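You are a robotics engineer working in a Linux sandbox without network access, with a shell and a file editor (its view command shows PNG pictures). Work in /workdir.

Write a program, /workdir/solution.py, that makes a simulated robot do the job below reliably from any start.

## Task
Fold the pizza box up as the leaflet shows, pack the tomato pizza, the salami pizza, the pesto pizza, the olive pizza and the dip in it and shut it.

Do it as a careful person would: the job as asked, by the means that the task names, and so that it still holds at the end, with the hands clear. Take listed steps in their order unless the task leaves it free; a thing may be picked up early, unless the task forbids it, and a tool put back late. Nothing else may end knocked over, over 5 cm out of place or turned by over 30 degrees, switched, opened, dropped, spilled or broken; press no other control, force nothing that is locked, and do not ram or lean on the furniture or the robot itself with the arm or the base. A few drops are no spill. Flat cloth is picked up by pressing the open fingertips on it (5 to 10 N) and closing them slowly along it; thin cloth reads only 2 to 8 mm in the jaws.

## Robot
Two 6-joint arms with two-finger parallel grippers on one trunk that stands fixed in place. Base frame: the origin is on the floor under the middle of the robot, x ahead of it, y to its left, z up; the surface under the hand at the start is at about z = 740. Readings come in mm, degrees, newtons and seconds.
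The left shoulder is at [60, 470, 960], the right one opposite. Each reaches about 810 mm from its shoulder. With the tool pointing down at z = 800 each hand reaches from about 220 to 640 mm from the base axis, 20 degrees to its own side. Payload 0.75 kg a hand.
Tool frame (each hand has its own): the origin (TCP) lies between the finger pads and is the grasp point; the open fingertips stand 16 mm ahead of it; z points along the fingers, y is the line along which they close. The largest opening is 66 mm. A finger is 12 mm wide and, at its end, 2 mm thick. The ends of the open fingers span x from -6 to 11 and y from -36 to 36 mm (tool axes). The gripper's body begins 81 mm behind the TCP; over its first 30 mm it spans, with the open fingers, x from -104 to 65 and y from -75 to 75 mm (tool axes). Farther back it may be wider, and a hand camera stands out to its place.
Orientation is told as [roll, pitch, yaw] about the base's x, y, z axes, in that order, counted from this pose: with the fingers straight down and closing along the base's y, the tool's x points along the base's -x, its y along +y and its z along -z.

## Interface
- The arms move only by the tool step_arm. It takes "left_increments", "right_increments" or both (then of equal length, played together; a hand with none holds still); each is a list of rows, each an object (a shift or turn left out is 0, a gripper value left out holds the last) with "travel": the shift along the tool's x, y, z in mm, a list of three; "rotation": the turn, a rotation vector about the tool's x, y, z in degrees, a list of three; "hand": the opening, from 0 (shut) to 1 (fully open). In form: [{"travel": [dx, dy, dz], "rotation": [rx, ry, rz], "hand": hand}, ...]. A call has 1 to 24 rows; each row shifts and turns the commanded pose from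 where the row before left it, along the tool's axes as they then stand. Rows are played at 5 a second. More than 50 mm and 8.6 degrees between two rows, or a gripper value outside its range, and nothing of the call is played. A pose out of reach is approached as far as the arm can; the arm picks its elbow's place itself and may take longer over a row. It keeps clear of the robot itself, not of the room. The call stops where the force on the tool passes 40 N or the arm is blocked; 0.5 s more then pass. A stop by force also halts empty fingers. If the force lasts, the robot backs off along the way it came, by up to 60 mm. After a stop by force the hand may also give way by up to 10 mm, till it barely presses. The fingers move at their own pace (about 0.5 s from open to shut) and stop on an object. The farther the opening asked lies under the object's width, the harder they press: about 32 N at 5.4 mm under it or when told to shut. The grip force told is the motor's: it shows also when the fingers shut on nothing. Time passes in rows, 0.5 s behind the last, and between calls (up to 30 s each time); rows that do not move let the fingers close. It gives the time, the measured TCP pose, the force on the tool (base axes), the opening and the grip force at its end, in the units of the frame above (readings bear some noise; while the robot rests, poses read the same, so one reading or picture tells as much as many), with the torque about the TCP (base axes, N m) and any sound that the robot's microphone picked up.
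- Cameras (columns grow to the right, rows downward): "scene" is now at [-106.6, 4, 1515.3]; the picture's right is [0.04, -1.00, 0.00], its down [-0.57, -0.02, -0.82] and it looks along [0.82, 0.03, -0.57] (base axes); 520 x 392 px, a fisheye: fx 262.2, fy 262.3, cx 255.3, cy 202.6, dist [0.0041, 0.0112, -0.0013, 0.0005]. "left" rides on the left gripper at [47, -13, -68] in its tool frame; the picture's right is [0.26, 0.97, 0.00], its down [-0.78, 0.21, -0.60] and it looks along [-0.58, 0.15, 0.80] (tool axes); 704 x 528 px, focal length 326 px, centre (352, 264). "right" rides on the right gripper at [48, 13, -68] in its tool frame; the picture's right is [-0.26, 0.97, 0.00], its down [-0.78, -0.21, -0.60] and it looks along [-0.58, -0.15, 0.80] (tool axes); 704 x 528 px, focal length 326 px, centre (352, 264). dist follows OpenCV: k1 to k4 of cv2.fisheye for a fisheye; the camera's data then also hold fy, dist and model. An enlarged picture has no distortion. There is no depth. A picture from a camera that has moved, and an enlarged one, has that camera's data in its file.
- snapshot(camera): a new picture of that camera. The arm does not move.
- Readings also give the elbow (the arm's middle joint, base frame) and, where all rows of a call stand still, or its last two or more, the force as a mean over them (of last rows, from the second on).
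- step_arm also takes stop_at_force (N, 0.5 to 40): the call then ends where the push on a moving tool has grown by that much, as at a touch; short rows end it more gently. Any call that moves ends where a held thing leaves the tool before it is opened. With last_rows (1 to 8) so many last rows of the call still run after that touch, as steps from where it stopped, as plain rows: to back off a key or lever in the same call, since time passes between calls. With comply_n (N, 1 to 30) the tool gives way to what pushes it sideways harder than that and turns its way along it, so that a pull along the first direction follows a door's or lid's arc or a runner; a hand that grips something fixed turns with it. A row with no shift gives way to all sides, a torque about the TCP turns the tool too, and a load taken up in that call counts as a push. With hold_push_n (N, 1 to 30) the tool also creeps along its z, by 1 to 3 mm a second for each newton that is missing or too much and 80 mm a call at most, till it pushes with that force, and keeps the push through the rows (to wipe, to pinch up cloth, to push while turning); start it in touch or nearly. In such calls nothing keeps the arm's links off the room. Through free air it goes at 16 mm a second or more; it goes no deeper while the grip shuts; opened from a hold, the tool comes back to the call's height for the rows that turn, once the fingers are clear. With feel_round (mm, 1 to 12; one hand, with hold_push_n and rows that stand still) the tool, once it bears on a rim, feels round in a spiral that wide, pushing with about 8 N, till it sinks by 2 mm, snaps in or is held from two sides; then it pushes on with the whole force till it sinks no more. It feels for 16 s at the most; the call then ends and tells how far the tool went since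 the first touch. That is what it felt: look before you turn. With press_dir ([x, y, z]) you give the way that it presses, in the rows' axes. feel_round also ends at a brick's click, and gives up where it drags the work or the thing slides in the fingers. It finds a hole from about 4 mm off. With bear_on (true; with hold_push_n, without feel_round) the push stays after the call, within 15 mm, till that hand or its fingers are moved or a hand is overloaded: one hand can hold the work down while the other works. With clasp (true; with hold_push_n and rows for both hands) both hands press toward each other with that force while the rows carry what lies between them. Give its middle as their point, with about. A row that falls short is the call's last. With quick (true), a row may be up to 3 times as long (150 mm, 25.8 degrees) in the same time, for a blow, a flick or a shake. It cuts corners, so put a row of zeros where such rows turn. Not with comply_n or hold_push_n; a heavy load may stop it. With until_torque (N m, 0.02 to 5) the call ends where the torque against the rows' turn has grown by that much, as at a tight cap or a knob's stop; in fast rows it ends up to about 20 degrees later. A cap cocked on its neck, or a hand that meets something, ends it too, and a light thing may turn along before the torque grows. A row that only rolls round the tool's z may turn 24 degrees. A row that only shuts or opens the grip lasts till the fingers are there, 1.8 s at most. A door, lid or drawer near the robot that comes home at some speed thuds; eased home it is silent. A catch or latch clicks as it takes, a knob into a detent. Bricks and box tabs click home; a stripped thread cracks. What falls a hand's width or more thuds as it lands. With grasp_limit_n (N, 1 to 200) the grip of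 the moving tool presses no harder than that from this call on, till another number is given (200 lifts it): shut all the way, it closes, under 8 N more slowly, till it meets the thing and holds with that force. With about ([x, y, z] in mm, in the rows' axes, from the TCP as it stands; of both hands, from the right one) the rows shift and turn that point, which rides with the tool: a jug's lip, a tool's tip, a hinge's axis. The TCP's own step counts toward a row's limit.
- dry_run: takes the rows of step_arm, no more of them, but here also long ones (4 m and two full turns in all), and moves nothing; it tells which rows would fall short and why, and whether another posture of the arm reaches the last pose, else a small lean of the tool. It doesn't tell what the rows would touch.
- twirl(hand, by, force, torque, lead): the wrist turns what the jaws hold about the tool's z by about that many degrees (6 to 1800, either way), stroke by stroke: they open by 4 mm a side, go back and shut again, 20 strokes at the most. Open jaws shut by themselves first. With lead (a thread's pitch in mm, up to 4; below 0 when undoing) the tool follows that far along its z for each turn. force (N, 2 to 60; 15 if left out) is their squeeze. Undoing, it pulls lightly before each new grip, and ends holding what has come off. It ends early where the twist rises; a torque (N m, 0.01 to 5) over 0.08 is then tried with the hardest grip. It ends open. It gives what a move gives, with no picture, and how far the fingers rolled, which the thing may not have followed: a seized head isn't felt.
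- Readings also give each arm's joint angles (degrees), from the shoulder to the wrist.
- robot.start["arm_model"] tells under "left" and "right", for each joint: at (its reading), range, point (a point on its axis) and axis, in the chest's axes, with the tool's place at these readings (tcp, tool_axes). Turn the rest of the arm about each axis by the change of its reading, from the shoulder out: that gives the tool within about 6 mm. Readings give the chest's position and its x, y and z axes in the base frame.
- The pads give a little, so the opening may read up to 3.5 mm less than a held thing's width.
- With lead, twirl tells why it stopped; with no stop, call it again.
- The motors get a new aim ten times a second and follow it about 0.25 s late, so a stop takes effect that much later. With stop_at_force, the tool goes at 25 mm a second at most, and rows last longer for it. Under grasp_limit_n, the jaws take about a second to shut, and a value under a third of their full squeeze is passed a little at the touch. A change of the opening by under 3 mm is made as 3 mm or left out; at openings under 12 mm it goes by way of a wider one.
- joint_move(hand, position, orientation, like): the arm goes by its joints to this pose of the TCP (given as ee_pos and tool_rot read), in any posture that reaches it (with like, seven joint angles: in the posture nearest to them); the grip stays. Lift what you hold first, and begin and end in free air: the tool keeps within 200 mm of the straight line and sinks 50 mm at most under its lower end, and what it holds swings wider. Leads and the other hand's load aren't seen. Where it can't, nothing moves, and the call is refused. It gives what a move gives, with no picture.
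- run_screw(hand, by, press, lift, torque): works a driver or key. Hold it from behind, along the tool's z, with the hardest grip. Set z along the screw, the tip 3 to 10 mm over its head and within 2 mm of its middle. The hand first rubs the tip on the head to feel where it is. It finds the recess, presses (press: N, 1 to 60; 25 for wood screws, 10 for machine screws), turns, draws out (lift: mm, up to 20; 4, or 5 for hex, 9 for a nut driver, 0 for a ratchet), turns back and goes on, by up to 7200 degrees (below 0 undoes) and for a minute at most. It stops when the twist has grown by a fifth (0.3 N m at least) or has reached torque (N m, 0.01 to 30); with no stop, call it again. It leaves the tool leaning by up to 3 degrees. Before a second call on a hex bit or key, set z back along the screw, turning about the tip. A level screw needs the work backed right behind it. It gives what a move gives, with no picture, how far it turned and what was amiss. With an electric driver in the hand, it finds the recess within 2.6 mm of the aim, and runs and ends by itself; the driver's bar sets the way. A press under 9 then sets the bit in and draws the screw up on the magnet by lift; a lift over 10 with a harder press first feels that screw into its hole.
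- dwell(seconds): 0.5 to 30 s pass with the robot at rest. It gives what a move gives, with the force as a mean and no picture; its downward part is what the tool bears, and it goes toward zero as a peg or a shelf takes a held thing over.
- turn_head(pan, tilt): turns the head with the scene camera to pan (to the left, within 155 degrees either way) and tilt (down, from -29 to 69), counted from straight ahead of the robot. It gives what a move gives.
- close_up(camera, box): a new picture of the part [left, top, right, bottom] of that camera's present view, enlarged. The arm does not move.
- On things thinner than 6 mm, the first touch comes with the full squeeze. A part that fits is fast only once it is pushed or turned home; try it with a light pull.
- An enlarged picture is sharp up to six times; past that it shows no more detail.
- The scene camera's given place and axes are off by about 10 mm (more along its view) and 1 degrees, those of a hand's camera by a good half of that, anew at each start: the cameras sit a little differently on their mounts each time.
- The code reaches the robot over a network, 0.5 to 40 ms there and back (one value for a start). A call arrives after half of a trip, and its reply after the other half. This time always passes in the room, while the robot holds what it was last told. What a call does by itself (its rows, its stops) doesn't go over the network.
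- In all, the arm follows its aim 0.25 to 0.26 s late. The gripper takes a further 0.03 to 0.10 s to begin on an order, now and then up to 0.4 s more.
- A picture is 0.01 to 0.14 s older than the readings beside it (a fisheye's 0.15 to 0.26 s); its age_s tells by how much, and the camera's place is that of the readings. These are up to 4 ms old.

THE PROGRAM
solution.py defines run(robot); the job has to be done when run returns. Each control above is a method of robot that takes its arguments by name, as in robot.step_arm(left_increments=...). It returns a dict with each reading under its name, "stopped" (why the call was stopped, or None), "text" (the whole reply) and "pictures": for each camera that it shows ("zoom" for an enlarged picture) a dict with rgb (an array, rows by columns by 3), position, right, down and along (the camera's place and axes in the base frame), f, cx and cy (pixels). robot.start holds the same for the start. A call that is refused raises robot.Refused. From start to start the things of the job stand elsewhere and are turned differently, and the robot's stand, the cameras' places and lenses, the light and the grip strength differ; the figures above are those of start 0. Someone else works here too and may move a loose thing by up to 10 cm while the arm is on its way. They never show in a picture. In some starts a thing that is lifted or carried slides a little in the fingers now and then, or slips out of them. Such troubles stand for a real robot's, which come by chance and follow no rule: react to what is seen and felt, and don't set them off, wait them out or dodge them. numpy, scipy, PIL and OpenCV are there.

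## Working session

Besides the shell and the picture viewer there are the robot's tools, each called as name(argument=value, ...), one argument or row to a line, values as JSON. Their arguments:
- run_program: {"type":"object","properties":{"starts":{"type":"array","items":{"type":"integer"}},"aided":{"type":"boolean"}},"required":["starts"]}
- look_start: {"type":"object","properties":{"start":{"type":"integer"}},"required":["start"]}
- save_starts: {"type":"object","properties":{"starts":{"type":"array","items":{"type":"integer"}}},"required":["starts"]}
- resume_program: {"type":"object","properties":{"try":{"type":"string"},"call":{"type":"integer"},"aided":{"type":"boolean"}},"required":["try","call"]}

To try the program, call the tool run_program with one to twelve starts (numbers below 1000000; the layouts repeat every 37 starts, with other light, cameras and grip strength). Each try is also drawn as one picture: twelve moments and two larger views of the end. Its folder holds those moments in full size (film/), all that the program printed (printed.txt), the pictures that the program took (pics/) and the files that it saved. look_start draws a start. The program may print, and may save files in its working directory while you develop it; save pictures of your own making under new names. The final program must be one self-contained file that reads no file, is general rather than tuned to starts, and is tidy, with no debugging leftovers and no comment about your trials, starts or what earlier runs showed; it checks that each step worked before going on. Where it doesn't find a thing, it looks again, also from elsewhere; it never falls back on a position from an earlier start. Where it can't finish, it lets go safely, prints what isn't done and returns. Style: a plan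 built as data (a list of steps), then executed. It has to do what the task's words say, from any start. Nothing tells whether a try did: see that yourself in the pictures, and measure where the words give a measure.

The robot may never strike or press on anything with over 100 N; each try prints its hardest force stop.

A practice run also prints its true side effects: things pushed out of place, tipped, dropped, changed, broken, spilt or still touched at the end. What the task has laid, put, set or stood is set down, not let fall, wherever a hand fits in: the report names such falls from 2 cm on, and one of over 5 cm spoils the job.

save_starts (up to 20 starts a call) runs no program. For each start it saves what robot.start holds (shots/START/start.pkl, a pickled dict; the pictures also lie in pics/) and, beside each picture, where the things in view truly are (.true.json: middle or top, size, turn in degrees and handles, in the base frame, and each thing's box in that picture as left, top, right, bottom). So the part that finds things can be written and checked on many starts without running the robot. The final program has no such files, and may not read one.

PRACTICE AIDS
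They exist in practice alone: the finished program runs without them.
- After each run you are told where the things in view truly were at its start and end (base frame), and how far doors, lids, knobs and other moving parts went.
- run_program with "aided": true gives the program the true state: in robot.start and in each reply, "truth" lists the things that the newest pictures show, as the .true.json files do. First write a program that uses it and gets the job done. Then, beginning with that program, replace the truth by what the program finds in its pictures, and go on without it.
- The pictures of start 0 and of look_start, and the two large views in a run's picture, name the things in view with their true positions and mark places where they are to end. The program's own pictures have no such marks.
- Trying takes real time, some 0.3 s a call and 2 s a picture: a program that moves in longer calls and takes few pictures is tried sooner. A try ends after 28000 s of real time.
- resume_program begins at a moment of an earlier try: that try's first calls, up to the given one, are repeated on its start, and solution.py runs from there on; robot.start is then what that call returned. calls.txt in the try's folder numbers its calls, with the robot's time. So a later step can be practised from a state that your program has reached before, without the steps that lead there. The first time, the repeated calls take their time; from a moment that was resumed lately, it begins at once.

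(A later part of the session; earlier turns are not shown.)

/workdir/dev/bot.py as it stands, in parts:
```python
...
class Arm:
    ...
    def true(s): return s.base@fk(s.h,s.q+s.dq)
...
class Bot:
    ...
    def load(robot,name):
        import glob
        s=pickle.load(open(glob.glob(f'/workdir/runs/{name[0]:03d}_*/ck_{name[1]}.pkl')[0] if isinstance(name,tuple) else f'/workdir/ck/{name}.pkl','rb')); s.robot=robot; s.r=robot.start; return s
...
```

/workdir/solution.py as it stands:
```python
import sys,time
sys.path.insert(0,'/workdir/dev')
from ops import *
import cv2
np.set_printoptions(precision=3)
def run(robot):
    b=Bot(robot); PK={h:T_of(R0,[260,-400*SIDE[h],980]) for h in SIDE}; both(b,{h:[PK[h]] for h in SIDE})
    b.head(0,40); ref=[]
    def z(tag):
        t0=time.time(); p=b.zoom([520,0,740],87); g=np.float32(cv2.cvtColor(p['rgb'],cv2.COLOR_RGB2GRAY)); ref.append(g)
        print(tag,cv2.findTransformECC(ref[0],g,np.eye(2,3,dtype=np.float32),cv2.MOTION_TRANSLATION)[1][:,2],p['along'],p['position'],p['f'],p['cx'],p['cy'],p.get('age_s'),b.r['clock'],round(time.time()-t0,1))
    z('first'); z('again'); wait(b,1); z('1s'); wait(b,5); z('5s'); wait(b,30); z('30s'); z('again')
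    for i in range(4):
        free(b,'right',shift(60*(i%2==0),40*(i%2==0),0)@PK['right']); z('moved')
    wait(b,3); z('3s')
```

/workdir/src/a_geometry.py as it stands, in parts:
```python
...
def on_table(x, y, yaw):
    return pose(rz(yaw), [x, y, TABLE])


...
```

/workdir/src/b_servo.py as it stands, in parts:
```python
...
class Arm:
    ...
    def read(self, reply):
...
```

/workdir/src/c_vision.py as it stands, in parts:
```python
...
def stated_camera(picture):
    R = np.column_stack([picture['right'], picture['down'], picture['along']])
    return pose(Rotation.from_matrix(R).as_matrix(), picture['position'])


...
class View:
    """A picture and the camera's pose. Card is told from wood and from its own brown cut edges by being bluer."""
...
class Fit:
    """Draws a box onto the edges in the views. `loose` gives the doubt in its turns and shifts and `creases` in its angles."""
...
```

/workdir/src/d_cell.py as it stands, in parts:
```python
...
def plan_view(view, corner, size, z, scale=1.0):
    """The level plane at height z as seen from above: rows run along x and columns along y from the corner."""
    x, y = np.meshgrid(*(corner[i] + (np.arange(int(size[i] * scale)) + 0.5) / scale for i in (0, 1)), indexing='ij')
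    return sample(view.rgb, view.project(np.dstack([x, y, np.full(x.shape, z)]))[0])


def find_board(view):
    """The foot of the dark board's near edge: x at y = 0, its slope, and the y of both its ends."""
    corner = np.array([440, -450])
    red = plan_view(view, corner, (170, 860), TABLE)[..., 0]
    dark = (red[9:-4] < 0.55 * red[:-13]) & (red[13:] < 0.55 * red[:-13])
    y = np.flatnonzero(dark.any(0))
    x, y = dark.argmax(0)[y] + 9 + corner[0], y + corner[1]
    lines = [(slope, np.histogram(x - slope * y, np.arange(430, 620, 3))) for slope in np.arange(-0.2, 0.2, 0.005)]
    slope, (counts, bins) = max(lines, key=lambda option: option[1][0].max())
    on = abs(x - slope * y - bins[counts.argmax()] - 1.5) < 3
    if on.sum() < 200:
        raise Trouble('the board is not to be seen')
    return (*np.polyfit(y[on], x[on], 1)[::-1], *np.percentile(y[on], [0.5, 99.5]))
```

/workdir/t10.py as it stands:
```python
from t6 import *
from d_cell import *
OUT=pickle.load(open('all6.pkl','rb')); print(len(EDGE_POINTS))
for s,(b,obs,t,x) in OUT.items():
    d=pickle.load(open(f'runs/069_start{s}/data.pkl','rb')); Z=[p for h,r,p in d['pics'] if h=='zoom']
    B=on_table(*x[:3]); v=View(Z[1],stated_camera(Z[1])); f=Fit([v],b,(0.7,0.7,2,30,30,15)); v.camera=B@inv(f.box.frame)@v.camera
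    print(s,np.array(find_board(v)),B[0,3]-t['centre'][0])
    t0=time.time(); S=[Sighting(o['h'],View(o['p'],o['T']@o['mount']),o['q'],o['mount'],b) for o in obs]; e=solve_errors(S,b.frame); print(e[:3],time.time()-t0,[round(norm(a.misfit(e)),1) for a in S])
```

```bash
cd /workdir; cat dev/bot.py dev/geom.py; cat runs/064_start0/solution.py; cat runs/062_start0/solution.py; cat vt.py t6.py; cat last.sh
```

```text
from kin import *
import pickle
np.set_printoptions(precision=1,suppress=True,linewidth=200)
inv=np.linalg.inv
KP=np.array([2.5,3.3,2.9,1.5,2.0,1.0])
def load_on_shoulder(h,q):
    T,P,A=fk(h,q,True)
    return np.cross(1.9*(P[2]-P[1])+1.3*(P[3]-P[2])+100*T[:3,2]-15*T[:3,0],[0,0,-0.0098])@A[1]
def band(h,q):
    g=load_on_shoulder(h,q)
    return np.array([0,0.2*(g-5),0,0,0,0]),np.array([0.17,0.55+0.09*g,0.47,0.15,0.25,0.15])
def near_ik(h,T,q0):
    best=None
    for flip in (False,True):
        q=ik(h,T,flip)
        if q is None: raise ValueError(f'{h} out of reach {T[:3,3]}')
        if best is None or abs(q-q0).sum()<abs(best-q0).sum(): best=q
    return best
class Stop(Exception): pass
class Arm:
    def __init__(s,h,r):
        s.h=h; s.cmd=pose(r,h); s.q=q6(r,h); s.q=near_ik(h,s.cmd,s.q); s.qd=s.q.copy(); s.sense=np.zeros(6); s.bias=np.zeros(6); s.push=np.zeros(3); s.lead=np.zeros(6)
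        s.dq=np.zeros(6); s.base=np.eye(4); s.mount=None; s.width=r[h+'_width']; s.grip=s.width; s.goal=s.true()
    def true(s): return s.base@fk(s.h,s.q+s.dq)
    def joints(s,T): return near_ik(s.h,inv(s.base)@T,s.qd+s.dq)-s.dq
    def aim(s,T,ff=True,F=None):
        q=s.joints(T); d=q-s.qd
        if F is not None: s.push=np.array(F,float)
        _,P,A=fk(s.h,q,True); J=np.cross(A,(T@[0,0,16,1])[:3]-P)/1000; lead=J@s.push/KP
        d=d+0.3*(lead-s.lead); s.lead=lead
        if ff: s.sense=np.clip(s.sense+d/0.04,-1,1)
        s.qd=q; s.goal=T; mid,half=band(s.h,q); rest=s.sense*half-mid-s.bias; k=1
        if s.push.any():
            while k>0.25 and np.linalg.norm(s.__dict__.get('extra',0)-s.strain(q,k*lead+rest))>32: k-=0.05
        s.k=k; s.e=k*lead+rest
        return fk(s.h,q+s.e)
    def strain(s,q,e):
        T,P,A=fk(s.h,q,True); J=np.c_[np.cross(A,T[:3,3]-P)/1000,A]
        return np.linalg.lstsq(J,KP*e,rcond=1e-3)[0][:3]
    def read(s,r):
        s.q=near_ik(s.h,pose(r,s.h),q6(r,s.h)); s.width=r[s.h+'_width']; s.force=np.array(r[s.h+'_force']); s.extra=s.force+s.strain(s.q,s.__dict__.get('e',np.zeros(6)))
    def learn(s):
        s.bias=np.clip(s.bias+np.clip((s.q-s.qd)*(abs(s.sense)>0.9)*0.7,-0.6,0.6),-1.1,1.1)
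class Bot:
    def __init__(s,robot):
        s.robot=robot; s.r=robot.start; s.arm={h:Arm(h,s.r) for h in SIDE}; s.n=0; s.truth={}; s.note(s.r); s.verbose=True
    def __getstate__(s): return {k:v for k,v in s.__dict__.items() if k not in('robot','r')}
    def note(s,r):
        for t in r.get('truth') or []: s.truth[t['name'].replace('pizza box ','')]=dict(t,n=s.n)
    def call(s,name,**kw):
        r=getattr(s.robot,name)(**kw); s.n+=1; s.note(r)
        if 'left_ee_pos' in r:
            s.r=r
            for a in s.arm.values(): a.read(r)
        if name=='snapshot': s.save(s.n,True)
        return r
    def play(s,paths,ff=True,**kw):
        """paths: {hand:[(T,width or None,force),...]} one entry a row; False if stopped"""
        n=max(len(p) for p in paths.values()); rows={h:[] for h in paths}; owner=[]
        for i in range(n):
            nxt={}; was={h:s.arm[h].push.copy() for h in paths}
            for h,p in paths.items():
                a=s.arm[h]; T,w,*F=p[min(i,len(p)-1)]
                nxt[h]=(a.cmd,a.aim(T,ff,*F) if i<len(p) and T is not None else a.cmd,w)
            m=max(int(max(dist(A,B)[0]/48,dist(A,B)[1]/8.4))+1 for A,B,w in nxt.values()); m=max(m,*(int(np.ceil((np.linalg.norm(s.arm[h].push)-np.linalg.norm(was[h]))/4.1)) for h in paths)); owner+=[i]*m
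            for h,(A,B,w) in nxt.items():
                a=s.arm[h]
                for k in range(m):
                    rw=row(interp(A,B,k/m),interp(A,B,(k+1)/m))
                    if w is not None: rw['hand']=float(np.clip(w/66,0,1)); a.grip=w
                    rows[h].append(rw)
                a.cmd=B
        n=len(owner); k=-(-n//24); size=-(-n//k)
        for i in range(0,n,size):
            r=s.call('step_arm',**{h+'_increments':v[i:i+size] for h,v in rows.items()},**kw)
            extra=[x for x in r['text'].split('\n') if not x.startswith(('left_','right_','chest','head','clock','left joints','right joints','hardest','stops so far','stopped in'))]
            if extra: print('  #',s.n,[x[-75:] for x in extra])
            if r['stopped'] or 'out of reach' in r['text']:
                if 'held thing' not in (r['stopped'] or ''): print('STOPPED',s.n,(r['stopped'] or '')[:190],[(h,s.arm[h].force) for h in paths])
                for h in paths:
                    a=s.arm[h]; a.cmd=pose(r,h); a.qd=a.q.copy(); a.sense[:]=0; a.goal=a.true(); a.push=np.zeros(3); a.lead=np.zeros(6)
                if 'held thing' in (r['stopped'] or ''):
                    at_=owner[min(i+int(r['stopped'].split()[3])-1,n-1)]
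                    return s.play({h:p[min(at_,len(p)-1):] for h,p in paths.items()},ff,**kw)
                if s.__dict__.get('strict',True): raise Stop
                return False
        return True
    def line(s,h,T,w=None,step=25,turn=7,start=None):
        A=s.arm[h].goal if start is None else start; d,a=dist(A,T); n=int(max(d/step,a/turn))+1
        return [(interp(A,T,(i+1)/n),w) for i in range(n)]
    def via(s,h,Ts,w=None,step=25,turn=7):
        out=[];A=None
        for T in Ts: out+=s.line(h,T,w,step,turn,A);A=T
        return out
    def err(s,h):
        a=s.arm[h]; return (a.true()@[0,0,16,1]-a.goal@[0,0,16,1])[:3]
    def settle(s,h,tol=0.7,tries=4):
        a=s.arm[h]
        for i in range(tries):
            a.learn()
            if np.linalg.norm(s.err(h))<tol: break
            a.qd=a.q.copy(); s.play({h:[(a.goal,None)]})
    def go(s,h,Ts,w=None,step=25,turn=7,free=True,tol=None,tag='',**kw):
        if not isinstance(Ts,list): Ts=[Ts]
        r=s.play({h:s.via(h,Ts,w,step,turn)},**kw); e=s.err(h)
        if tol: s.settle(h,tol)
        elif free: s.arm[h].learn()
        if s.verbose: print(s.n,h[0],tag,'err',e,s.err(h) if tol else '','F',s.arm[h].force,'w',s.arm[h].width,s.angles())
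        return r
    def angles(s):
        ab=lambda n:''.join(w[0] for w in n.split()) if n not in('lid flap','lid') else n.split()[-1]
        b=s.truth.get('pizza box')
        return ' '.join(f"{ab(n)}={t['now']:.0f}" for n,t in s.truth.items() if 'now' in t and t['n']==s.n and abs(t['now'])>0.6 and (abs(t['now']-90)>2.5 or 'lid' in n or n=='back wall'))+(f" box{b['centre']}{b['yaw']:.0f} t{b['tilt']}" if b and b['n']==s.n else '')
    def snap(s,cam): return s.call('snapshot',camera=cam)['pictures'][cam]
    def zoom(s,P,size=87):
        p=s.scene; q=(np.array(P)-p['position'])@np.array([p['right'],p['down'],p['along']]).T
        r=np.hypot(q[0],q[1]); th=np.arctan2(r,q[2]); x=p['cx']+p['f']*th*q[0]/r; y=p['cy']+p['f']*th*q[1]/r
        return s.call('close_up',camera='scene',box=[int(x-size/2),int(y-size/2),int(x+size/2),int(y+size/2)])['pictures']['zoom']
    def head(s,pan,tilt):
        s.call('turn_head',pan=pan,tilt=tilt); s.scene=s.snap('scene')
    def save(s,name,quiet=False):
        pickle.dump(s,open(f'ck_{name}.pkl','wb'))
        if not quiet: print('CHECKPOINT',name,s.n)
    @staticmethod
    def load(robot,name):
        import glob
        s=pickle.load(open(glob.glob(f'/workdir/runs/{name[0]:03d}_*/ck_{name[1]}.pkl')[0] if isinstance(name,tuple) else f'/workdir/ck/{name}.pkl','rb')); s.robot=robot; s.r=robot.start; return s
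def cal0(b):
    for h,c in pickle.load(open('/workdir/dev/cal_start0.pkl','rb')).items():
        a=b.arm[h]; a.dq=c['dq']; a.mount=c['mount']; a.base=c['base']; a.goal=a.true()
def at(R,p,tip=(2.5,0,16.5)): return T_of(R,np.array(p,float)-R@np.array(tip,float))
def D(*v): return unit(v)
sind=lambda a:np.sin(np.radians(a)); cosd=lambda a:np.cos(np.radians(a))
def boxT(b):
    t=b.truth['pizza box']; return T_of(Rz(t['yaw']),[*t['centre'][:2],740])
def about(p,axis,deg):
    R=Rot.from_rotvec(unit(axis)*deg,degrees=True).as_matrix(); p=np.array(p,float); return T_of(R,p-R@p)
from kin import *
from scipy.spatial import ConvexHull
import itertools,functools
def box(x,y,z): return np.array(list(itertools.product(x,y,z)),float)
def fill(V,step=7):
    H=ConvexHull(V); P=[V]
    for s in H.simplices:
        a,b,c=V[s]; n=int(max(np.linalg.norm(a-b),np.linalg.norm(a-c),np.linalg.norm(c-b))/step)+1
        P.append(np.array([a+(b-a)*i/n+(c-a)*j/n for i in range(n+1) for j in range(n+1-i)]))
    P=np.vstack(P); _,i=np.unique(np.round(P/(step*0.6)),axis=0,return_index=True)
    return np.unique(np.round(H.equations,5),axis=0),np.vstack([V,P[i]])
@functools.lru_cache(None)
def hand(h,w):
    parts={}
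    for s in (1,-1):
        V=np.vstack([box((-2.5,7.5),(0,1.5),(16.5,)),box((-19,21),(3.5,21),(-30,))]); V[:,1]=s*(V[:,1]+w/2); parts['tip+' if s>0 else 'tip-']=fill(V,3.5)
        V=np.vstack([box((-19,21),(3.5,21),(-30,)),box((-28,28),(4,26.5),(-48,-75))]); V[:,1]=s*(V[:,1]+w/2); parts['fin+' if s>0 else 'fin-']=fill(V)
    m=SIDE[h]
    parts['rail']=fill(box((-22,22),(-76,76),(-100,-75)),10)
    parts['cam']=fill(np.vstack([box((43,65),(3*m,26*m),(-94,-70)),box((20,),(-5,15*m),(-115,-100))]),10)
    parts['dummy']=fill(np.vstack([box((-118,-65),(-21,21),(-140,-97)),box((-104,-30),(-21,21),(-125,-90))]),12)
    parts['motor']=fill(box((-33,33),(-33,33),(-235,-100)),14)
    return parts
def sdf(E,P): return (P@E[:,:3].T+E[:,3]).max(1)
def xf(T,P): return P@T[:3,:3].T+T[:3,3]
def placed(parts,T):
    return {k:(np.c_[E[:,:3]@T[:3,:3].T,E[:,3]-(E[:,:3]@T[:3,:3].T)@T[:3,3]],xf(T,P)) for k,(E,P) in parts.items()}
def gaps(A,B,lim=30):
    out={}
    for a,(Ea,Pa) in A.items():
        for b,(Eb,Pb) in B.items():
            if (Pa.min(0)-Pb.max(0)).max()>lim or (Pb.min(0)-Pa.max(0)).max()>lim: continue
            d=min(sdf(Eb,Pa).min(),sdf(Ea,Pb).min())
            if d<lim: out[a+'/'+b]=round(float(d),1)
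    return dict(sorted(out.items(),key=lambda x:x[1]))
LINK=fill(box((-32,32),(-32,32),(0,300)),20)
def arm_parts(h,T,w):
    P=placed(hand(h,round(w)),T); q=ik(h,T)
    if q is not None:
        _,J,A=fk(h,q,True); P.update(placed({'fore':LINK},T_of(frame(J[3]-J[2],y=A[2]),J[2])))
    return P
def turn(p,axis,deg):
    R=Rot.from_rotvec(unit(axis)*deg,degrees=True).as_matrix(); p=np.array(p,float); return T_of(R,p-R@p)
def slab(pts): return fill(np.array([(u,v,z) for u,v in pts for z in (0,3)],float),6)
def sym(pts): return pts+[(-u,v) for u,v in pts]
PAN={'base':(None,None,None,slab(sym([(86.5,-91.7),(86.5,91.5)]))),
 'fw':('base',(0,-91.7,1.5),(-1,0,0),slab(sym([(88,-91.7),(88,-141.8)]))),
 'wt':('fw',(0,-141.8,1.5),(-1,0,0),slab(sym([(84,-141.8),(84,-148.4)]))),
 'iw':('wt',(0,-148.4,1.5),(-1,0,0),slab(sym([(84,-148.4),(81,-196.4),(65,-199.4)]))),
 'bw':('base',(0,91.5,1.5),(1,0,0),slab(sym([(86,91.5),(86,141.5)]))),
 'lid':('bw',(0,141.5,1.5),(1,0,0),slab(sym([(82,141.5),(82,314.8)]))),
 'flap':('lid',(0,314.8,1.5),(1,0,0),slab(sym([(77,314.8),(65,356.3)])))}
for n,s in (('r',1),('l',-1)):
    m=lambda pts:slab([(s*u,v) for u,v in pts])
    PAN[n+'s']=('base',(s*86.5,0,1.5),(0,-s,0),m([(86.5,-90),(86.5,90),(136.5,-90),(136.5,90)]))
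    PAN[n+'fe']=(n+'s',(0,-88.3,1.5),(-1,0,0),m([(89.6,-88.3),(134.4,-88.3),(134.4,-129),(124,-148),(89.6,-148)]))
    PAN[n+'be']=(n+'s',(0,88.3,1.5),(1,0,0),m([(89.6,88.3),(134.4,88.3),(134.4,128),(124,146),(89.6,146)]))
    PAN[n+'lw']=('lid',(s*82.1,0,1.5),(0,-s,0),m([(82,150),(98,157),(110,169),(119,183),(123.8,195),(123.8,292.5),(82,308.5)]))
def panelT(name,ang):
    par,p,ax,_=PAN[name]
    return np.eye(4) if par is None else panelT(par,ang)@turn(p,ax,ang.get(name,0))
def blank(B,ang):
    out={}
    for n in PAN: out.update(placed({n:PAN[n][3]},B@panelT(n,ang)))
    return out
TABLE={'table':(np.array([[0,0,1,-740.]]),box((-1000,2000),(-2000,2000),(740,700))),'deck':fill(box((-100,174),(-560,560),(700,836)),40)}
def report(poses,B=None,ang={},lim=12):
    """poses {h:(T,w)}"""
    P={h:arm_parts(h,T,w) for h,(T,w) in poses.items()}; out=[]
    for h,(T,w) in poses.items():
        g=gaps(P[h],{**TABLE,**(blank(B,ang) if B is not None else {})},lim)
        out.append(f"{h[0]}: m{margin(h,T):.0f} "+' '.join(f'{k}={v}' for k,v in list(g.items())[:6]))
    if len(P)==2: out.append('hh: '+' '.join(f'{k}={v}' for k,v in list(gaps(P['left'],P['right'],40).items())[:2]))
    return ' | '.join(out)
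def render(poses,B,ang,views=((0,90),(0,0),(90,0),(35,30)),size=420,span=560,centre=None):
    import cv2
    parts=[(v[1],(190,190,190)) for v in blank(B,ang).values()]
    for h,(T,w) in poses.items(): parts+=[(v[1],(200,120,60) if h=='left' else (60,120,200)) for v in arm_parts(h,T,w).values()]
    c=(B@[0,30,70,1])[:3] if centre is None else centre; ims=[]
    for az,el in views:
        R=Rz(az)@Ry(el); im=np.full((size,size,3),255,np.uint8)
        for P,col in sorted(parts,key=lambda p:-((p[0].mean(0)-c)@R)[0]):
            q=(P-c)@R; xy=(size/2-q[:,1:]*size/span).astype(np.int32); H=cv2.convexHull(xy)
            ov=im.copy(); cv2.fillConvexPoly(ov,H,col); im=cv2.addWeighted(ov,0.7,im,0.3,0); cv2.polylines(im,[H],True,(0,0,0),1)
        ims.append(im)
    return np.hstack(ims)
import sys
sys.path.insert(0,'/workdir/dev')
from ops import *
def go(robot):
    b=Bot.load(robot,(62,689)); h='right'; B=boxT(b); R=B[:3,:3]
    T=lambda z:plane(B,(-89,53+z),-45)
    L=lambda gam,d=-1:plane(B,lidpt(90,gam,45,d),np.interp(gam,[155,180],[38,19]),-27)
    S=lambda p:plane(B,p,-32,1.5)
    F=lambda gam,th,dv=0:S(flappt(90,gam,th,41.5)+[2+dv,-14])
    tip=lambda h,y:P3(inv(B)@b.arm[h].true(),[2.5,y,16.5])[1:]
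    free(b,h,[T(6),plane(B,(-125,65),-40),F(155,45,-12)],tol=1.5); st(b,'start',h)
    for t0,t1 in ((45,75),(75,100)):
        ths=span(t0,t1,5); f=lambda th:min((th-45)/10,3)
        b.play({h:[(F(155,th),None,R@[0,f(th),0]) for th in ths],'left':[(L(155),None,R@[0,-f(th),0]) for th in ths]}); st(b,'flap',h); print(tip(h,1.5),tip('left',27))
    p0=flappt(90,155,100,41.5)+[2,-14]
    b.play({h:[(S(p0+(np.array([-77,57])-p0)*t),None) for t in (.33,.66,1)],'left':[(L(155+5*t),None) for t in (.33,.66,1)]}); st(b,'down',h,'left'); print(tip(h,1.5),tip('left',27))
    for g in (164,168,171):
        b.play({'left':[(L(g-2),None,R@[0,-3,-5]),(L(g),None,R@[0,-3,-10])]}); st(b,'down',h,'left')
    look(b)
    P=lambda z:plane(B,(-62,53+z),-20)
    free(b,h,[S((-95,60)),plane(B,(-100,110),-30),P(45)]); st(b,'off',h)
    b.play({h:[(P(z),None,[0,0,-3]) for z in span(45,0,5)]+[(P(0),None,[0,0,-15])]}); st(b,'press',h); wait(b,5)
    free(b,'left',b.arm['left'].goal@shift(0,0,-80)); st(b,'leftoff',h)
    unpin(b,h); st(b,'free',h); wait(b,20); look(b); print(b.angles())
def run(robot):
    try: go(robot)
    except Stop: pass
import sys
sys.path.insert(0,'/workdir/dev')
from ops import *
def go(robot):
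    b=Bot.load(robot,(59,611)); h='right'; B=boxT(b); ready(b,'left',B)
    for where,ys,key,top in (((180,-82.1,235),-1,'left lid wing',162),((0,82.1,235),1,'right lid wing',158)):
        f=Fold(b,'left',crease(look(b),*where),41.7,ys,key=key); f.stroke(25,pressing(25,41.7,86,top),6); ready(b,'left',B)
    B=look(b); print(b.angles())
    drag(b,B,T_of(Rz(0),[335,-20,740]),{'right':(0,-30),'left':(0,220)}); ready(b,'left',B); ready(b,h,B); B=look(b)
    pin(b,h,B,(0,-10),lean(h,22))
    lift_lid(b,B,45); unpin(b,h); ready(b,h,B); B=look(b); print(b.angles()); s0=35
    T=lambda z:plane(B,(-89,53+z),-45)
    travel(b,h,T(50),0); free(b,h,T(5),tol=1); b.play({h:[(T(1),None,Z),(T(0),None,[0,0,-12])]}); st(b,'pin',h)
    swing(b,B,s0,[(s0,160,75,-12),(s0+5,160,75,-1.5),(60,130,68,-1.5),(88,100,58,-1.5),(112,45,51,-1.5),(128,45,51,-1),(140,45,51,-1),(155,45,38,-1)])
    look(b)
    F=lambda gam,th,r,d=-1.5:plane(B,flappt(90,gam,th,r,d),-45)
    free(b,h,[T(6),plane(B,(-125,75),-45),plane(B,(-125,140),-45),F(155,45,22,-8)],tol=1.5)
    for k in ([(155,th,22) for th in span(45,75,6)],[(155,th,22) for th in span(81,104,6)],[(g,104,22) for g in span(155,170,3)[1:]]):
        b.play({h:[(F(*x),None,B[:3,:3]@[0,4,0]) for x in k]}); st(b,'flap',h)
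    look(b)
    P=lambda z:plane(B,(-62,53+z),-20)
    free(b,h,[F(170,104,22,-15),plane(B,(-100,110),-35),P(45)]); st(b,'off',h)
    b.play({h:[(P(z),None,[0,0,-3]) for z in span(45,0,5)]+[(P(0),None,[0,0,-15])]}); st(b,'press',h); wait(b,5)
    free(b,'left',b.arm['left'].goal@shift(0,0,-80)); st(b,'leftoff',h)
    unpin(b,h); st(b,'free',h); wait(b,20); ready(b,h,B); look(b); print(b.angles())
def run(robot):
    try: go(robot)
    except Stop: pass
import sys,pickle,time,json;sys.path.insert(0,'src')
from c_vision import *
from mont import mont
np.set_printoptions(precision=2,suppress=True,linewidth=200)
def draw(view,box,gain=None):
    im=view.rgb[...,::-1]; im=np.uint8(np.clip(im*(gain or 200/np.percentile(im,90)),0,255)).copy()
    index,points,xy,n,scale=view.rims(box)
    if len(index):
        off,wood=view.find_edges(xy,n,np.clip(1.5*scale,1.8,45))
        for p,o,w in zip(xy,off,wood): cv2.circle(im,(int(p[0]),int(p[1])),1,(0,255,0) if np.isfinite(o) else (0,0,255) if w else (255,100,0),-1)
    return im
from vt import *
ALL=pickle.load(open('all5.pkl','rb'))
def tool_read(r,h): return pose(Rotation.from_euler('xyz',r[h+'_tool_rot'],degrees=True).as_matrix()@DOWN,r[h+'_ee_pos'])
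def log(T): return np.r_[np.degrees(cv2.Rodrigues(T[:3,:3])[0][:,0]),T[:3,3]]
def root(info,noise): return np.linalg.cholesky(inv(inv(info+1e-4*np.eye(6))+noise)).T
def adj(T):
    R,p=T[:3,:3],T[:3,3]; A=np.zeros((6,6)); A[:3,:3]=A[3:,3:]=R; A[3:,:3]=np.radians(np.cross(p,R.T).T); return A
def basis(h,q):
    T,P,A=chain(h,q); g=np.array([0,0,-0.0098]); out=np.zeros(6)
    for v,n in ((1.9*(P[2]-P[1]),2),(1.3*(P[3]-P[2]),3),(100*T[:3,2]-15*T[:3,0],6)): out[:n]+=A[:n]@np.cross(v,g)
    return out
def prepare(s):
    b,rec,t,zp=ALL[s]; d=pickle.load(open(f'runs/069_start{s}/data.pkl','rb')); senses=[l[3] for l in d['log'] if l[1]=='travel']; senses=senses[:12]+senses[13:25]
    out=[]
    for (h,r,p,f),sn in zip(rec,senses):
        T=tool_read(r,h); out.append(dict(h=h,T=T,q=inverse(h,T),mount=inv(T)@stated_camera(p),p=p,f=f,seen=inv(stated_camera(p))@f.box.frame,ok=f.sound(60),sense=sn))
    return b,out,t
def camera(o,x,shared=None):
    y=x[3:21] if o['h']=='left' else x[21:39]; q=o['q']+y[:6]
    if shared is not None: q=q+shared[:6]*basis(o['h'],o['q'])+shared[6:12]*o['sense']+shared[12:18]*np.tanh(basis(o['h'],o['q'])*5)
    S=shift(*shoulder(o['h']))
    return S@twist(y[12:18])@inv(S)@forward(o['h'],q)@o['mount']@twist(y[6:12])
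PRIOR=np.array(([2]*6+[.5]*3+[4]*3+[.3]*3+[2]*3)*2)
def resid(x,obs,shared=None,raw=False):
    B=on_table(*x[:3]); r=[]
    for o in obs:
        if not o['ok']: continue
        e=log(inv(o['seen'])@inv(camera(o,x,shared))@B)
        if 'W' not in o:
            A=adj(inv(o['seen'])@inv(o['mount'])); o['W']=root(o['f'].information,A@np.diag([.15,.15,.15,.4,.4,.4])**2@A.T)
        r.append(adj(o['mount']@o['seen'])@e if raw else o['W']@e)
    return np.array(r) if raw else np.r_[np.ravel(r),x[3:]/PRIOR]
def solve(b,obs,shared=None,x0=None):
    x=np.r_[b.frame[:2,3],yaw_of(b.frame),np.zeros(36)] if x0 is None else x0
    if x0 is None: x=least_squares(resid,x,args=(obs,shared),loss='soft_l1',f_scale=3,max_nfev=15).x
    return least_squares(resid,x,args=(obs,shared),loss='cauchy',f_scale=2,max_nfev=15).x
if __name__=='__main__':
    OUT={}
    for s in ALL:
        t0=time.time(); b,obs,t=prepare(s); x=solve(b,obs); print(s,time.time()-t0,x[:3],t['centre'],t['yaw']); print(x[3:21]); print(x[21:])
        print(np.linalg.norm(resid(x,obs)[:-36].reshape(-1,6),axis=1))
        B=Box(on_table(*x[:3]))
        for o in obs:
            C=camera(o,x); v=View(o['p'],C); f=Fit([v],B,[1,1,1,4,4,4],radii=(5,3,2,1.5,1.5)); o.pop('W',0); o.update(f=f,seen=inv(C)@f.box.frame,ok=f.sound(60))
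        x=solve(b,obs,x0=x); print(s,time.time()-t0,x[:3],t['centre'],t['yaw']); print(x[3:21]); print(x[21:])
        print(np.linalg.norm(resid(x,obs)[:-36].reshape(-1,6),axis=1)); R=resid(x,obs,raw=True); print('raw',np.median(abs(R),axis=0)*1.48)
        OUT[s]=(b,obs,t,x)
    pickle.dump(OUT,open('all6.pkl','wb'))
#!/bin/bash
# last.sh N cols h : montage of last N pictures of the newest run
d=$(ls -d /workdir/runs/* | sort | tail -1)
python3 /workdir/mont.py ${2:-3} ${3:-400} $(ls $d/pics/*.png | tail -n ${1:-6})
```

```bash
cd /workdir; cat > t11.py <<'EOF'
from t6 import *
from d_cell import *
OUT=pickle.load(open('all6.pkl','rb'))
ims=[]
for s,(b,obs,t,x) in OUT.items():
    d=pickle.load(open(f'runs/069_start{s}/data.pkl','rb')); Z=[p for h,r,p in d['pics'] if h=='zoom']
    print(len(Z),[z['rgb'].shape for z in Z],[round(z['f']) for z in Z])
    B=on_table(*x[:3]); v=View(Z[1],stated_camera(Z[1])); f=Fit([v],b,(0.7,0.7,2,30,30,15)); v.camera=B@inv(f.box.frame)@v.camera
    im=plan_view(v,np.array([400,-450]),(260,860),TABLE); ims.append(np.uint8(np.nan_to_num(im)[::-1,::-1,::-1]))
cv2.imwrite('m.png',np.vstack(ims))
EOF
python3 t11.py
```

```text
2 [(520, 520, 3), (520, 520, 3)] [646, 646]
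2 [(520, 520, 3), (520, 520, 3)] [646, 646]
2 [(520, 520, 3), (520, 520, 3)] [646, 646]
2 [(520, 520, 3), (520, 520, 3)] [647, 647]
```

View /workdir/m.png

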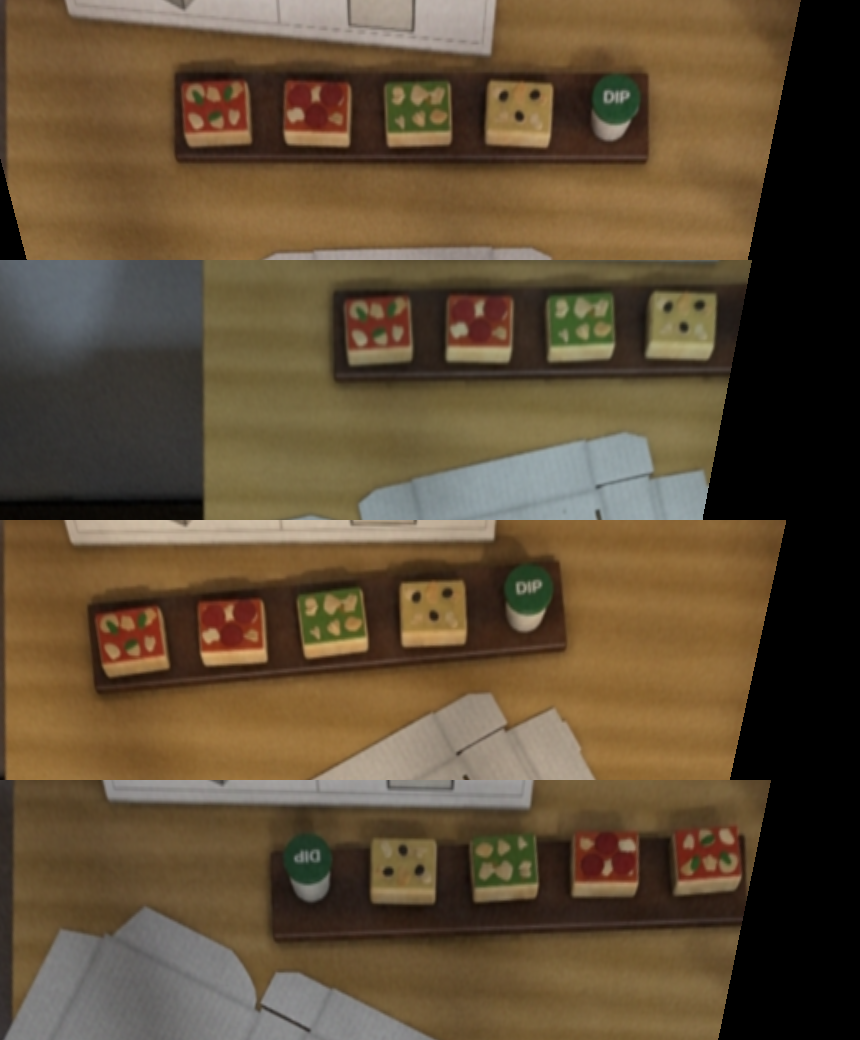

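```bash
cd /workdir; cat >> t11.py <<'EOF'
for im in ims:
    a=im[::-1,::-1,::-1]; print(a[80:130:2,430].T)
EOF
python3 t11.py | tail -12
```

```text
[[118 117 116 112 105  94  86  76  59  48  51  64  60  50  45  41  51 107 156 161 162 166 172 163 118]
 [ 88  87  85  81  76  69  62  54  38  28  32  45  42  32  28  24  31  81 124 127 127 131 140 138 108]
 [ 51  50  49  47  44  39  35  32  22  17  24  39  35  24  19  14  17  59  93  89  85  85  93  92  62]]
[[114 114 115 117 121 122 123 122 122 122 121 120 119 118 117 116 113 112 110 109 109 108 105 102  97]
 [ 99  99 101 104 107 109 110 110 109 108 107 107 105 105 104 101  98  96  94  93  93  92  90  87  83]
 [ 62  63  63  65  69  71  71  70  69  69  68  68  66  65  64  62  58  57  56  55  55  55  53  52  50]]
[[139 140 140 140 137 133 130 127 124 122 120 118 116 112 105  95  88  78  62  53  62  74  69  57  51]
 [101 102 103 103 100  96  92  90  88  86  84  82  81  79  74  66  60  52  38  31  41  53  46  34  29]
 [ 51  53  55  54  52  49  46  44  42  40  40  39  39  39  37  33  31  28  19  15  27  38  32  21  16]]
[[106 103 101 100  97  92  86  76  66  59  55  48  43  47  59  64  53  47  46  44  43  42  42  41  38]
 [ 82  79  78  77  76  72  66  58  50  45  41  34  28  30  42  46  36  31  30  30  29  28  28  27  26]
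 [ 51  50  48  46  44  41  37  31  27  24  22  18  15  19  32  37  26  20  19  18  18  18  19  20  20]]
```

```bash
cd /workdir; python3 - <<'EOF'
s=open('src/d_cell.py').read()
a=s.index("    corner = np.array([440, -450])"); b=s.index("    lines = [(slope")
s=s[:a]+'''    corner = np.array([410, -450])
    green = plan_view(view, corner, (200, 860), TABLE)[..., 1]
    dark = green[25:] < 0.52 * np.minimum(green[:-25], np.nanmedian(green[:60]))
    y = np.flatnonzero(dark.any(0))
    x, y = dark.argmax(0)[y] + 25 + corner[0], y + corner[1]
'''+s[b:]
open('src/d_cell.py','w').write(s)
EOF
python3 t10.py; python3 - <<'EOF'
import json
for s in (2,9,10,11):
    t=json.load(open(f'/workdir/shots/{s}/pics/000_scene.true.json')) if False else None
import glob
for s in (2,9,10,11):
    f=glob.glob(f'/workdir/shots/{s}/**/*scene*.true.json',recursive=True)[0]
    t=json.load(open(f)); t=t if isinstance(t,list) else t.get('things',t)
    for o in t:
        if 'board' in o['name'] or 'tomato' in o['name'] or 'dip' in o['name']: print(s,{k:v for k,v in o.items() if k not in('box',)})
EOF
```

```text
795
2 [ 496.26    0.   -233.75  229.75] 1.66128232430151
[272.7    4.35   1.14] 7.321477651596069 [np.float64(3.4), np.float64(0.9), np.float64(3.5), np.float64(2.7), np.float64(1.8), np.float64(1.3), np.float64(2.9), np.float64(2.6), np.float64(2.0), np.float64(3.5), np.float64(2.4), np.float64(1.4), np.float64(2.8), np.float64(1.9), np.float64(2.6), np.float64(0.9), np.float64(1.7), np.float64(1.9), np.float64(1.0), np.float64(2.2), np.float64(1.9), np.float64(1.4), np.float64(1.2), np.float64(1.5)]
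9 [ 538.1    -0.02 -313.07   73.07] 4.905980962366698
[ 324.85 -118.64   12.86] 8.221266031265259 [np.float64(1.1), np.float64(0.8), np.float64(1.1), np.float64(1.2), np.float64(1.1), np.float64(1.4), np.float64(1.4), np.float64(1.5), np.float64(0.7), np.float64(1.2), np.float64(2.2), np.float64(1.6), np.float64(1.0), np.float64(1.0), np.float64(1.0), np.float64(1.6), np.float64(1.0), np.float64(1.2), np.float64(0.8), np.float64(1.1), np.float64(0.5), np.float64(1.1), np.float64(0.6), np.float64(0.9)]
10 [ 513.89   -0.09 -149.74  310.74] 2.2315689826634753
[303.2  -12.39  29.3 ] 7.541050910949707 [np.float64(0.5), np.float64(0.4), np.float64(0.7), np.float64(0.9), np.float64(1.1), np.float64(0.7), np.float64(1.0), np.float64(0.5), np.float64(1.0), np.float64(0.5), np.float64(0.5), np.float64(0.5), np.float64(1.1), np.float64(0.6), np.float64(1.3), np.float64(0.7), np.float64(0.9), np.float64(1.4), np.float64(0.7), np.float64(0.6), np.float64(0.8), np.float64(1.6), np.float64(1.4), np.float64(0.9)]
11 [ 501.37   -0.04 -324.7   130.7 ] -0.9456017917327131
[288.12  60.22 -27.02] 7.266382217407227 [np.float64(1.3), np.float64(2.2), np.float64(0.7), np.float64(0.6), np.float64(0.8), np.float64(1.0), np.float64(1.0), np.float64(0.6), np.float64(1.2), np.float64(0.8), np.float64(0.6), np.float64(1.0), np.float64(1.0), np.float64(0.7), np.float64(0.5), np.float64(0.6), np.float64(0.6), np.float64(0.7), np.float64(1.9), np.float64(1.1), np.float64(0.5), np.float64(0.9), np.float64(0.5), np.float64(0.6)]
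2 {'name': 'tomato pizza', 'centre': [528.0, 186.0, 759.0], 'size': [64.0, 52.0, 19.0], 'yaw': -87.0, 'tilt': 0, 'foot_top_z': [750.0, 769.0]}
2 {'name': 'dip', 'centre': [527.0, -199.0, 763.0], 'size': [46.0, 46.0, 27.0], 'yaw': -90.0, 'tilt': 0, 'foot_top_z': [750.0, 777.0]}
9 {'name': 'tomato pizza', 'centre': [567.0, 25.0, 759.0], 'size': [64.0, 52.0, 19.0], 'yaw': -87.0, 'tilt': 0, 'foot_top_z': [750.0, 769.0]}
9 {'name': 'dip', 'centre': [569.0, -360.0, 763.0], 'size': [46.0, 46.0, 27.0], 'yaw': -90.0, 'tilt': 0, 'foot_top_z': [750.0, 777.0]}
10 {'name': 'tomato pizza', 'centre': [522.0, 266.0, 759.0], 'size': [64.0, 52.0, 19.0], 'yaw': -82.0, 'tilt': 0, 'foot_top_z': [750.0, 769.0]}
10 {'name': 'dip', 'centre': [555.0, -117.0, 763.0], 'size': [46.0, 46.0, 27.0], 'yaw': -85.0, 'tilt': 0, 'foot_top_z': [750.0, 777.0]}
11 {'name': 'tomato pizza', 'centre': [563.0, -284.0, 759.0], 'size': [64.0, 52.0, 19.0], 'yaw': 95.0, 'tilt': 0, 'foot_top_z': [750.0, 769.0]}
11 {'name': 'dip', 'centre': [548.0, 101.0, 763.0], 'size': [46.0, 46.0, 27.0], 'yaw': 92.0, 'tilt': 0, 'foot_top_z': [750.0, 777.0]}
```

```bash
cd /workdir; grep -l "roll_front\|raise_front" runs/*/solution.py; grep -l "click" runs/*/printed.txt; for r in 055 056 057 058 059; do echo "== $r"; sed -n '4,$p' runs/${r}_*/solution.py | head -30; done
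```

```text
runs/041_start0/solution.py
runs/043_start0/solution.py
runs/044_start0/solution.py
runs/045_start0/solution.py
runs/046_start0/solution.py
runs/048_start0/solution.py
runs/051_start0/solution.py
runs/052_start0/solution.py
runs/054_start0/printed.txt
runs/055_start0/printed.txt
runs/056_start0/printed.txt
== 055
def run(robot):
    b=Bot.load(robot,(53,384)); h='right'; B=boxT(b); f=Fold(b,h,crease(B,-90,0,-91.7),0,-1)
    b.play({h:[(f.byB(0,24,8,24),24,Z)]*3},grasp_limit_n=200); st(b,'open',h)
    free(b,h,f.byB(0,24,8,80)); 
    L=lambda z:B@at(R0,[0,-87.5,z])
    free(b,h,[L(75),L(62)],0,tol=1); st(b,'over',h)
    for F in (5,10,15,18,20):
        b.play({h:[(L(53),0,[0,0,-F])]*2}); st(b,f'F{F}',h)
    free(b,h,L(90)); st(b,'off',h); unpin(b,'left'); ready(b,'left',B); ready(b,h,B); B=look(b); print(b.angles())
    drag(b,B,T_of(Rz(0),[368,-50,740]),{'right':(0,-30),'left':(0,220)}); ready(b,'left',B); ready(b,h,B)
    fold(b,'left',(180,-82.1,245),41.7,-1,'left lid wing',goal=88); ready(b,'left',B)
    fold(b,'left',(0,82.1,245),41.7,1,'right lid wing',goal=88,amax=25); ready(b,'left',B)
    fold(b,'left',(90,0,314.8),41.5,1,'lid flap',goal=70); ready(b,'left',B); look(b); print(b.angles())
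== 056
def run(robot):
    b=Bot.load(robot,(53,384)); h='right'; B=boxT(b); f=Fold(b,h,crease(B,-90,0,-91.7),0,-1)
    b.play({h:[(f.byB(0,24,8,24),24,Z)]*3},grasp_limit_n=200); st(b,'open',h)
    free(b,h,f.byB(0,24,8,80)); 
    L=lambda z:B@at(Rz(90)@R0,[0,-86,z])
    free(b,h,[L(75),L(62)],0,tol=1); st(b,'over',h)
    for F in (5,10,14,17):
        b.play({h:[(L(53),0,[0,0,-F])]*2}); st(b,f'F{F}',h)
    free(b,h,L(90)); st(b,'off',h); unpin(b,'left'); ready(b,'left',B); ready(b,h,B); B=look(b); print(b.angles())
    drag(b,B,T_of(Rz(0),[368,-50,740]),{'right':(0,-30),'left':(0,220)}); ready(b,'left',B); ready(b,h,B)
    fold(b,'left',(180,-82.1,245),41.7,-1,'left lid wing',goal=88); ready(b,'left',B)
    fold(b,'left',(0,82.1,245),41.7,1,'right lid wing',goal=88,amax=25); ready(b,'left',B)
    fold(b,'left',(90,0,314.8),41.5,1,'lid flap',goal=70); ready(b,'left',B); look(b); print(b.angles())
== 057
def run(robot):
    b=Bot.load(robot,(56,416)); h='right'; B=boxT(b)
    fold(b,'left',(0,82.1,245),41.7,1,'right lid wing',goal=88); ready(b,'left',B); B=look(b)
    drag(b,B,T_of(Rz(0),[384,-50,740]),{'right':(0,-30),'left':(-20,220)}); ready(b,'left',B); ready(b,h,B)
    fold(b,'left',(180,-82.1,245),41.7,-1,'left lid wing',goal=88,amax=25); ready(b,'left',B)
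    fold(b,'left',(90,0,314.8),41.5,1,'lid flap',goal=70); ready(b,'left',B); look(b); print(b.angles())
== 058
def run(robot):
    b=Bot.load(robot,(56,416)); h='right'; B=boxT(b)
    fold(b,'left',(0,82.1,245),41.7,1,'right lid wing',goal=88); ready(b,'left',B); B=look(b)
    drag(b,B,T_of(Rz(0),[384,-50,740]),{'right':(0,-30),'left':(-20,220)}); ready(b,'left',B); ready(b,h,B)
    fold(b,'left',(180,-82.1,245),41.7,-1,'left lid wing',goal=88,amax=25); ready(b,'left',B)
    fold(b,'left',(90,0,314.8),41.5,1,'lid flap',goal=70); ready(b,'left',B); look(b); print(b.angles())
== 059
def run(robot):
    b=Bot.load(robot,(56,416)); h='right'; B=boxT(b)
    fold(b,'left',(0,82.1,245),41.7,1,'right lid wing',goal=88); ready(b,'left',B); B=look(b)
    drag(b,B,T_of(Rz(0),[384,-50,740]),{'right':(0,-30),'left':(-20,220)}); ready(b,'left',B); ready(b,h,B)
    fold(b,'left',(180,-82.1,245),41.7,-1,'left lid wing',goal=88,amax=25); ready(b,'left',B)
    fold(b,'left',(90,0,314.8),41.5,1,'lid flap',goal=70); ready(b,'left',B); look(b); print(b.angles())
_run=run
def run(robot):
    try: _run(robot)
    except Stop: pass
```

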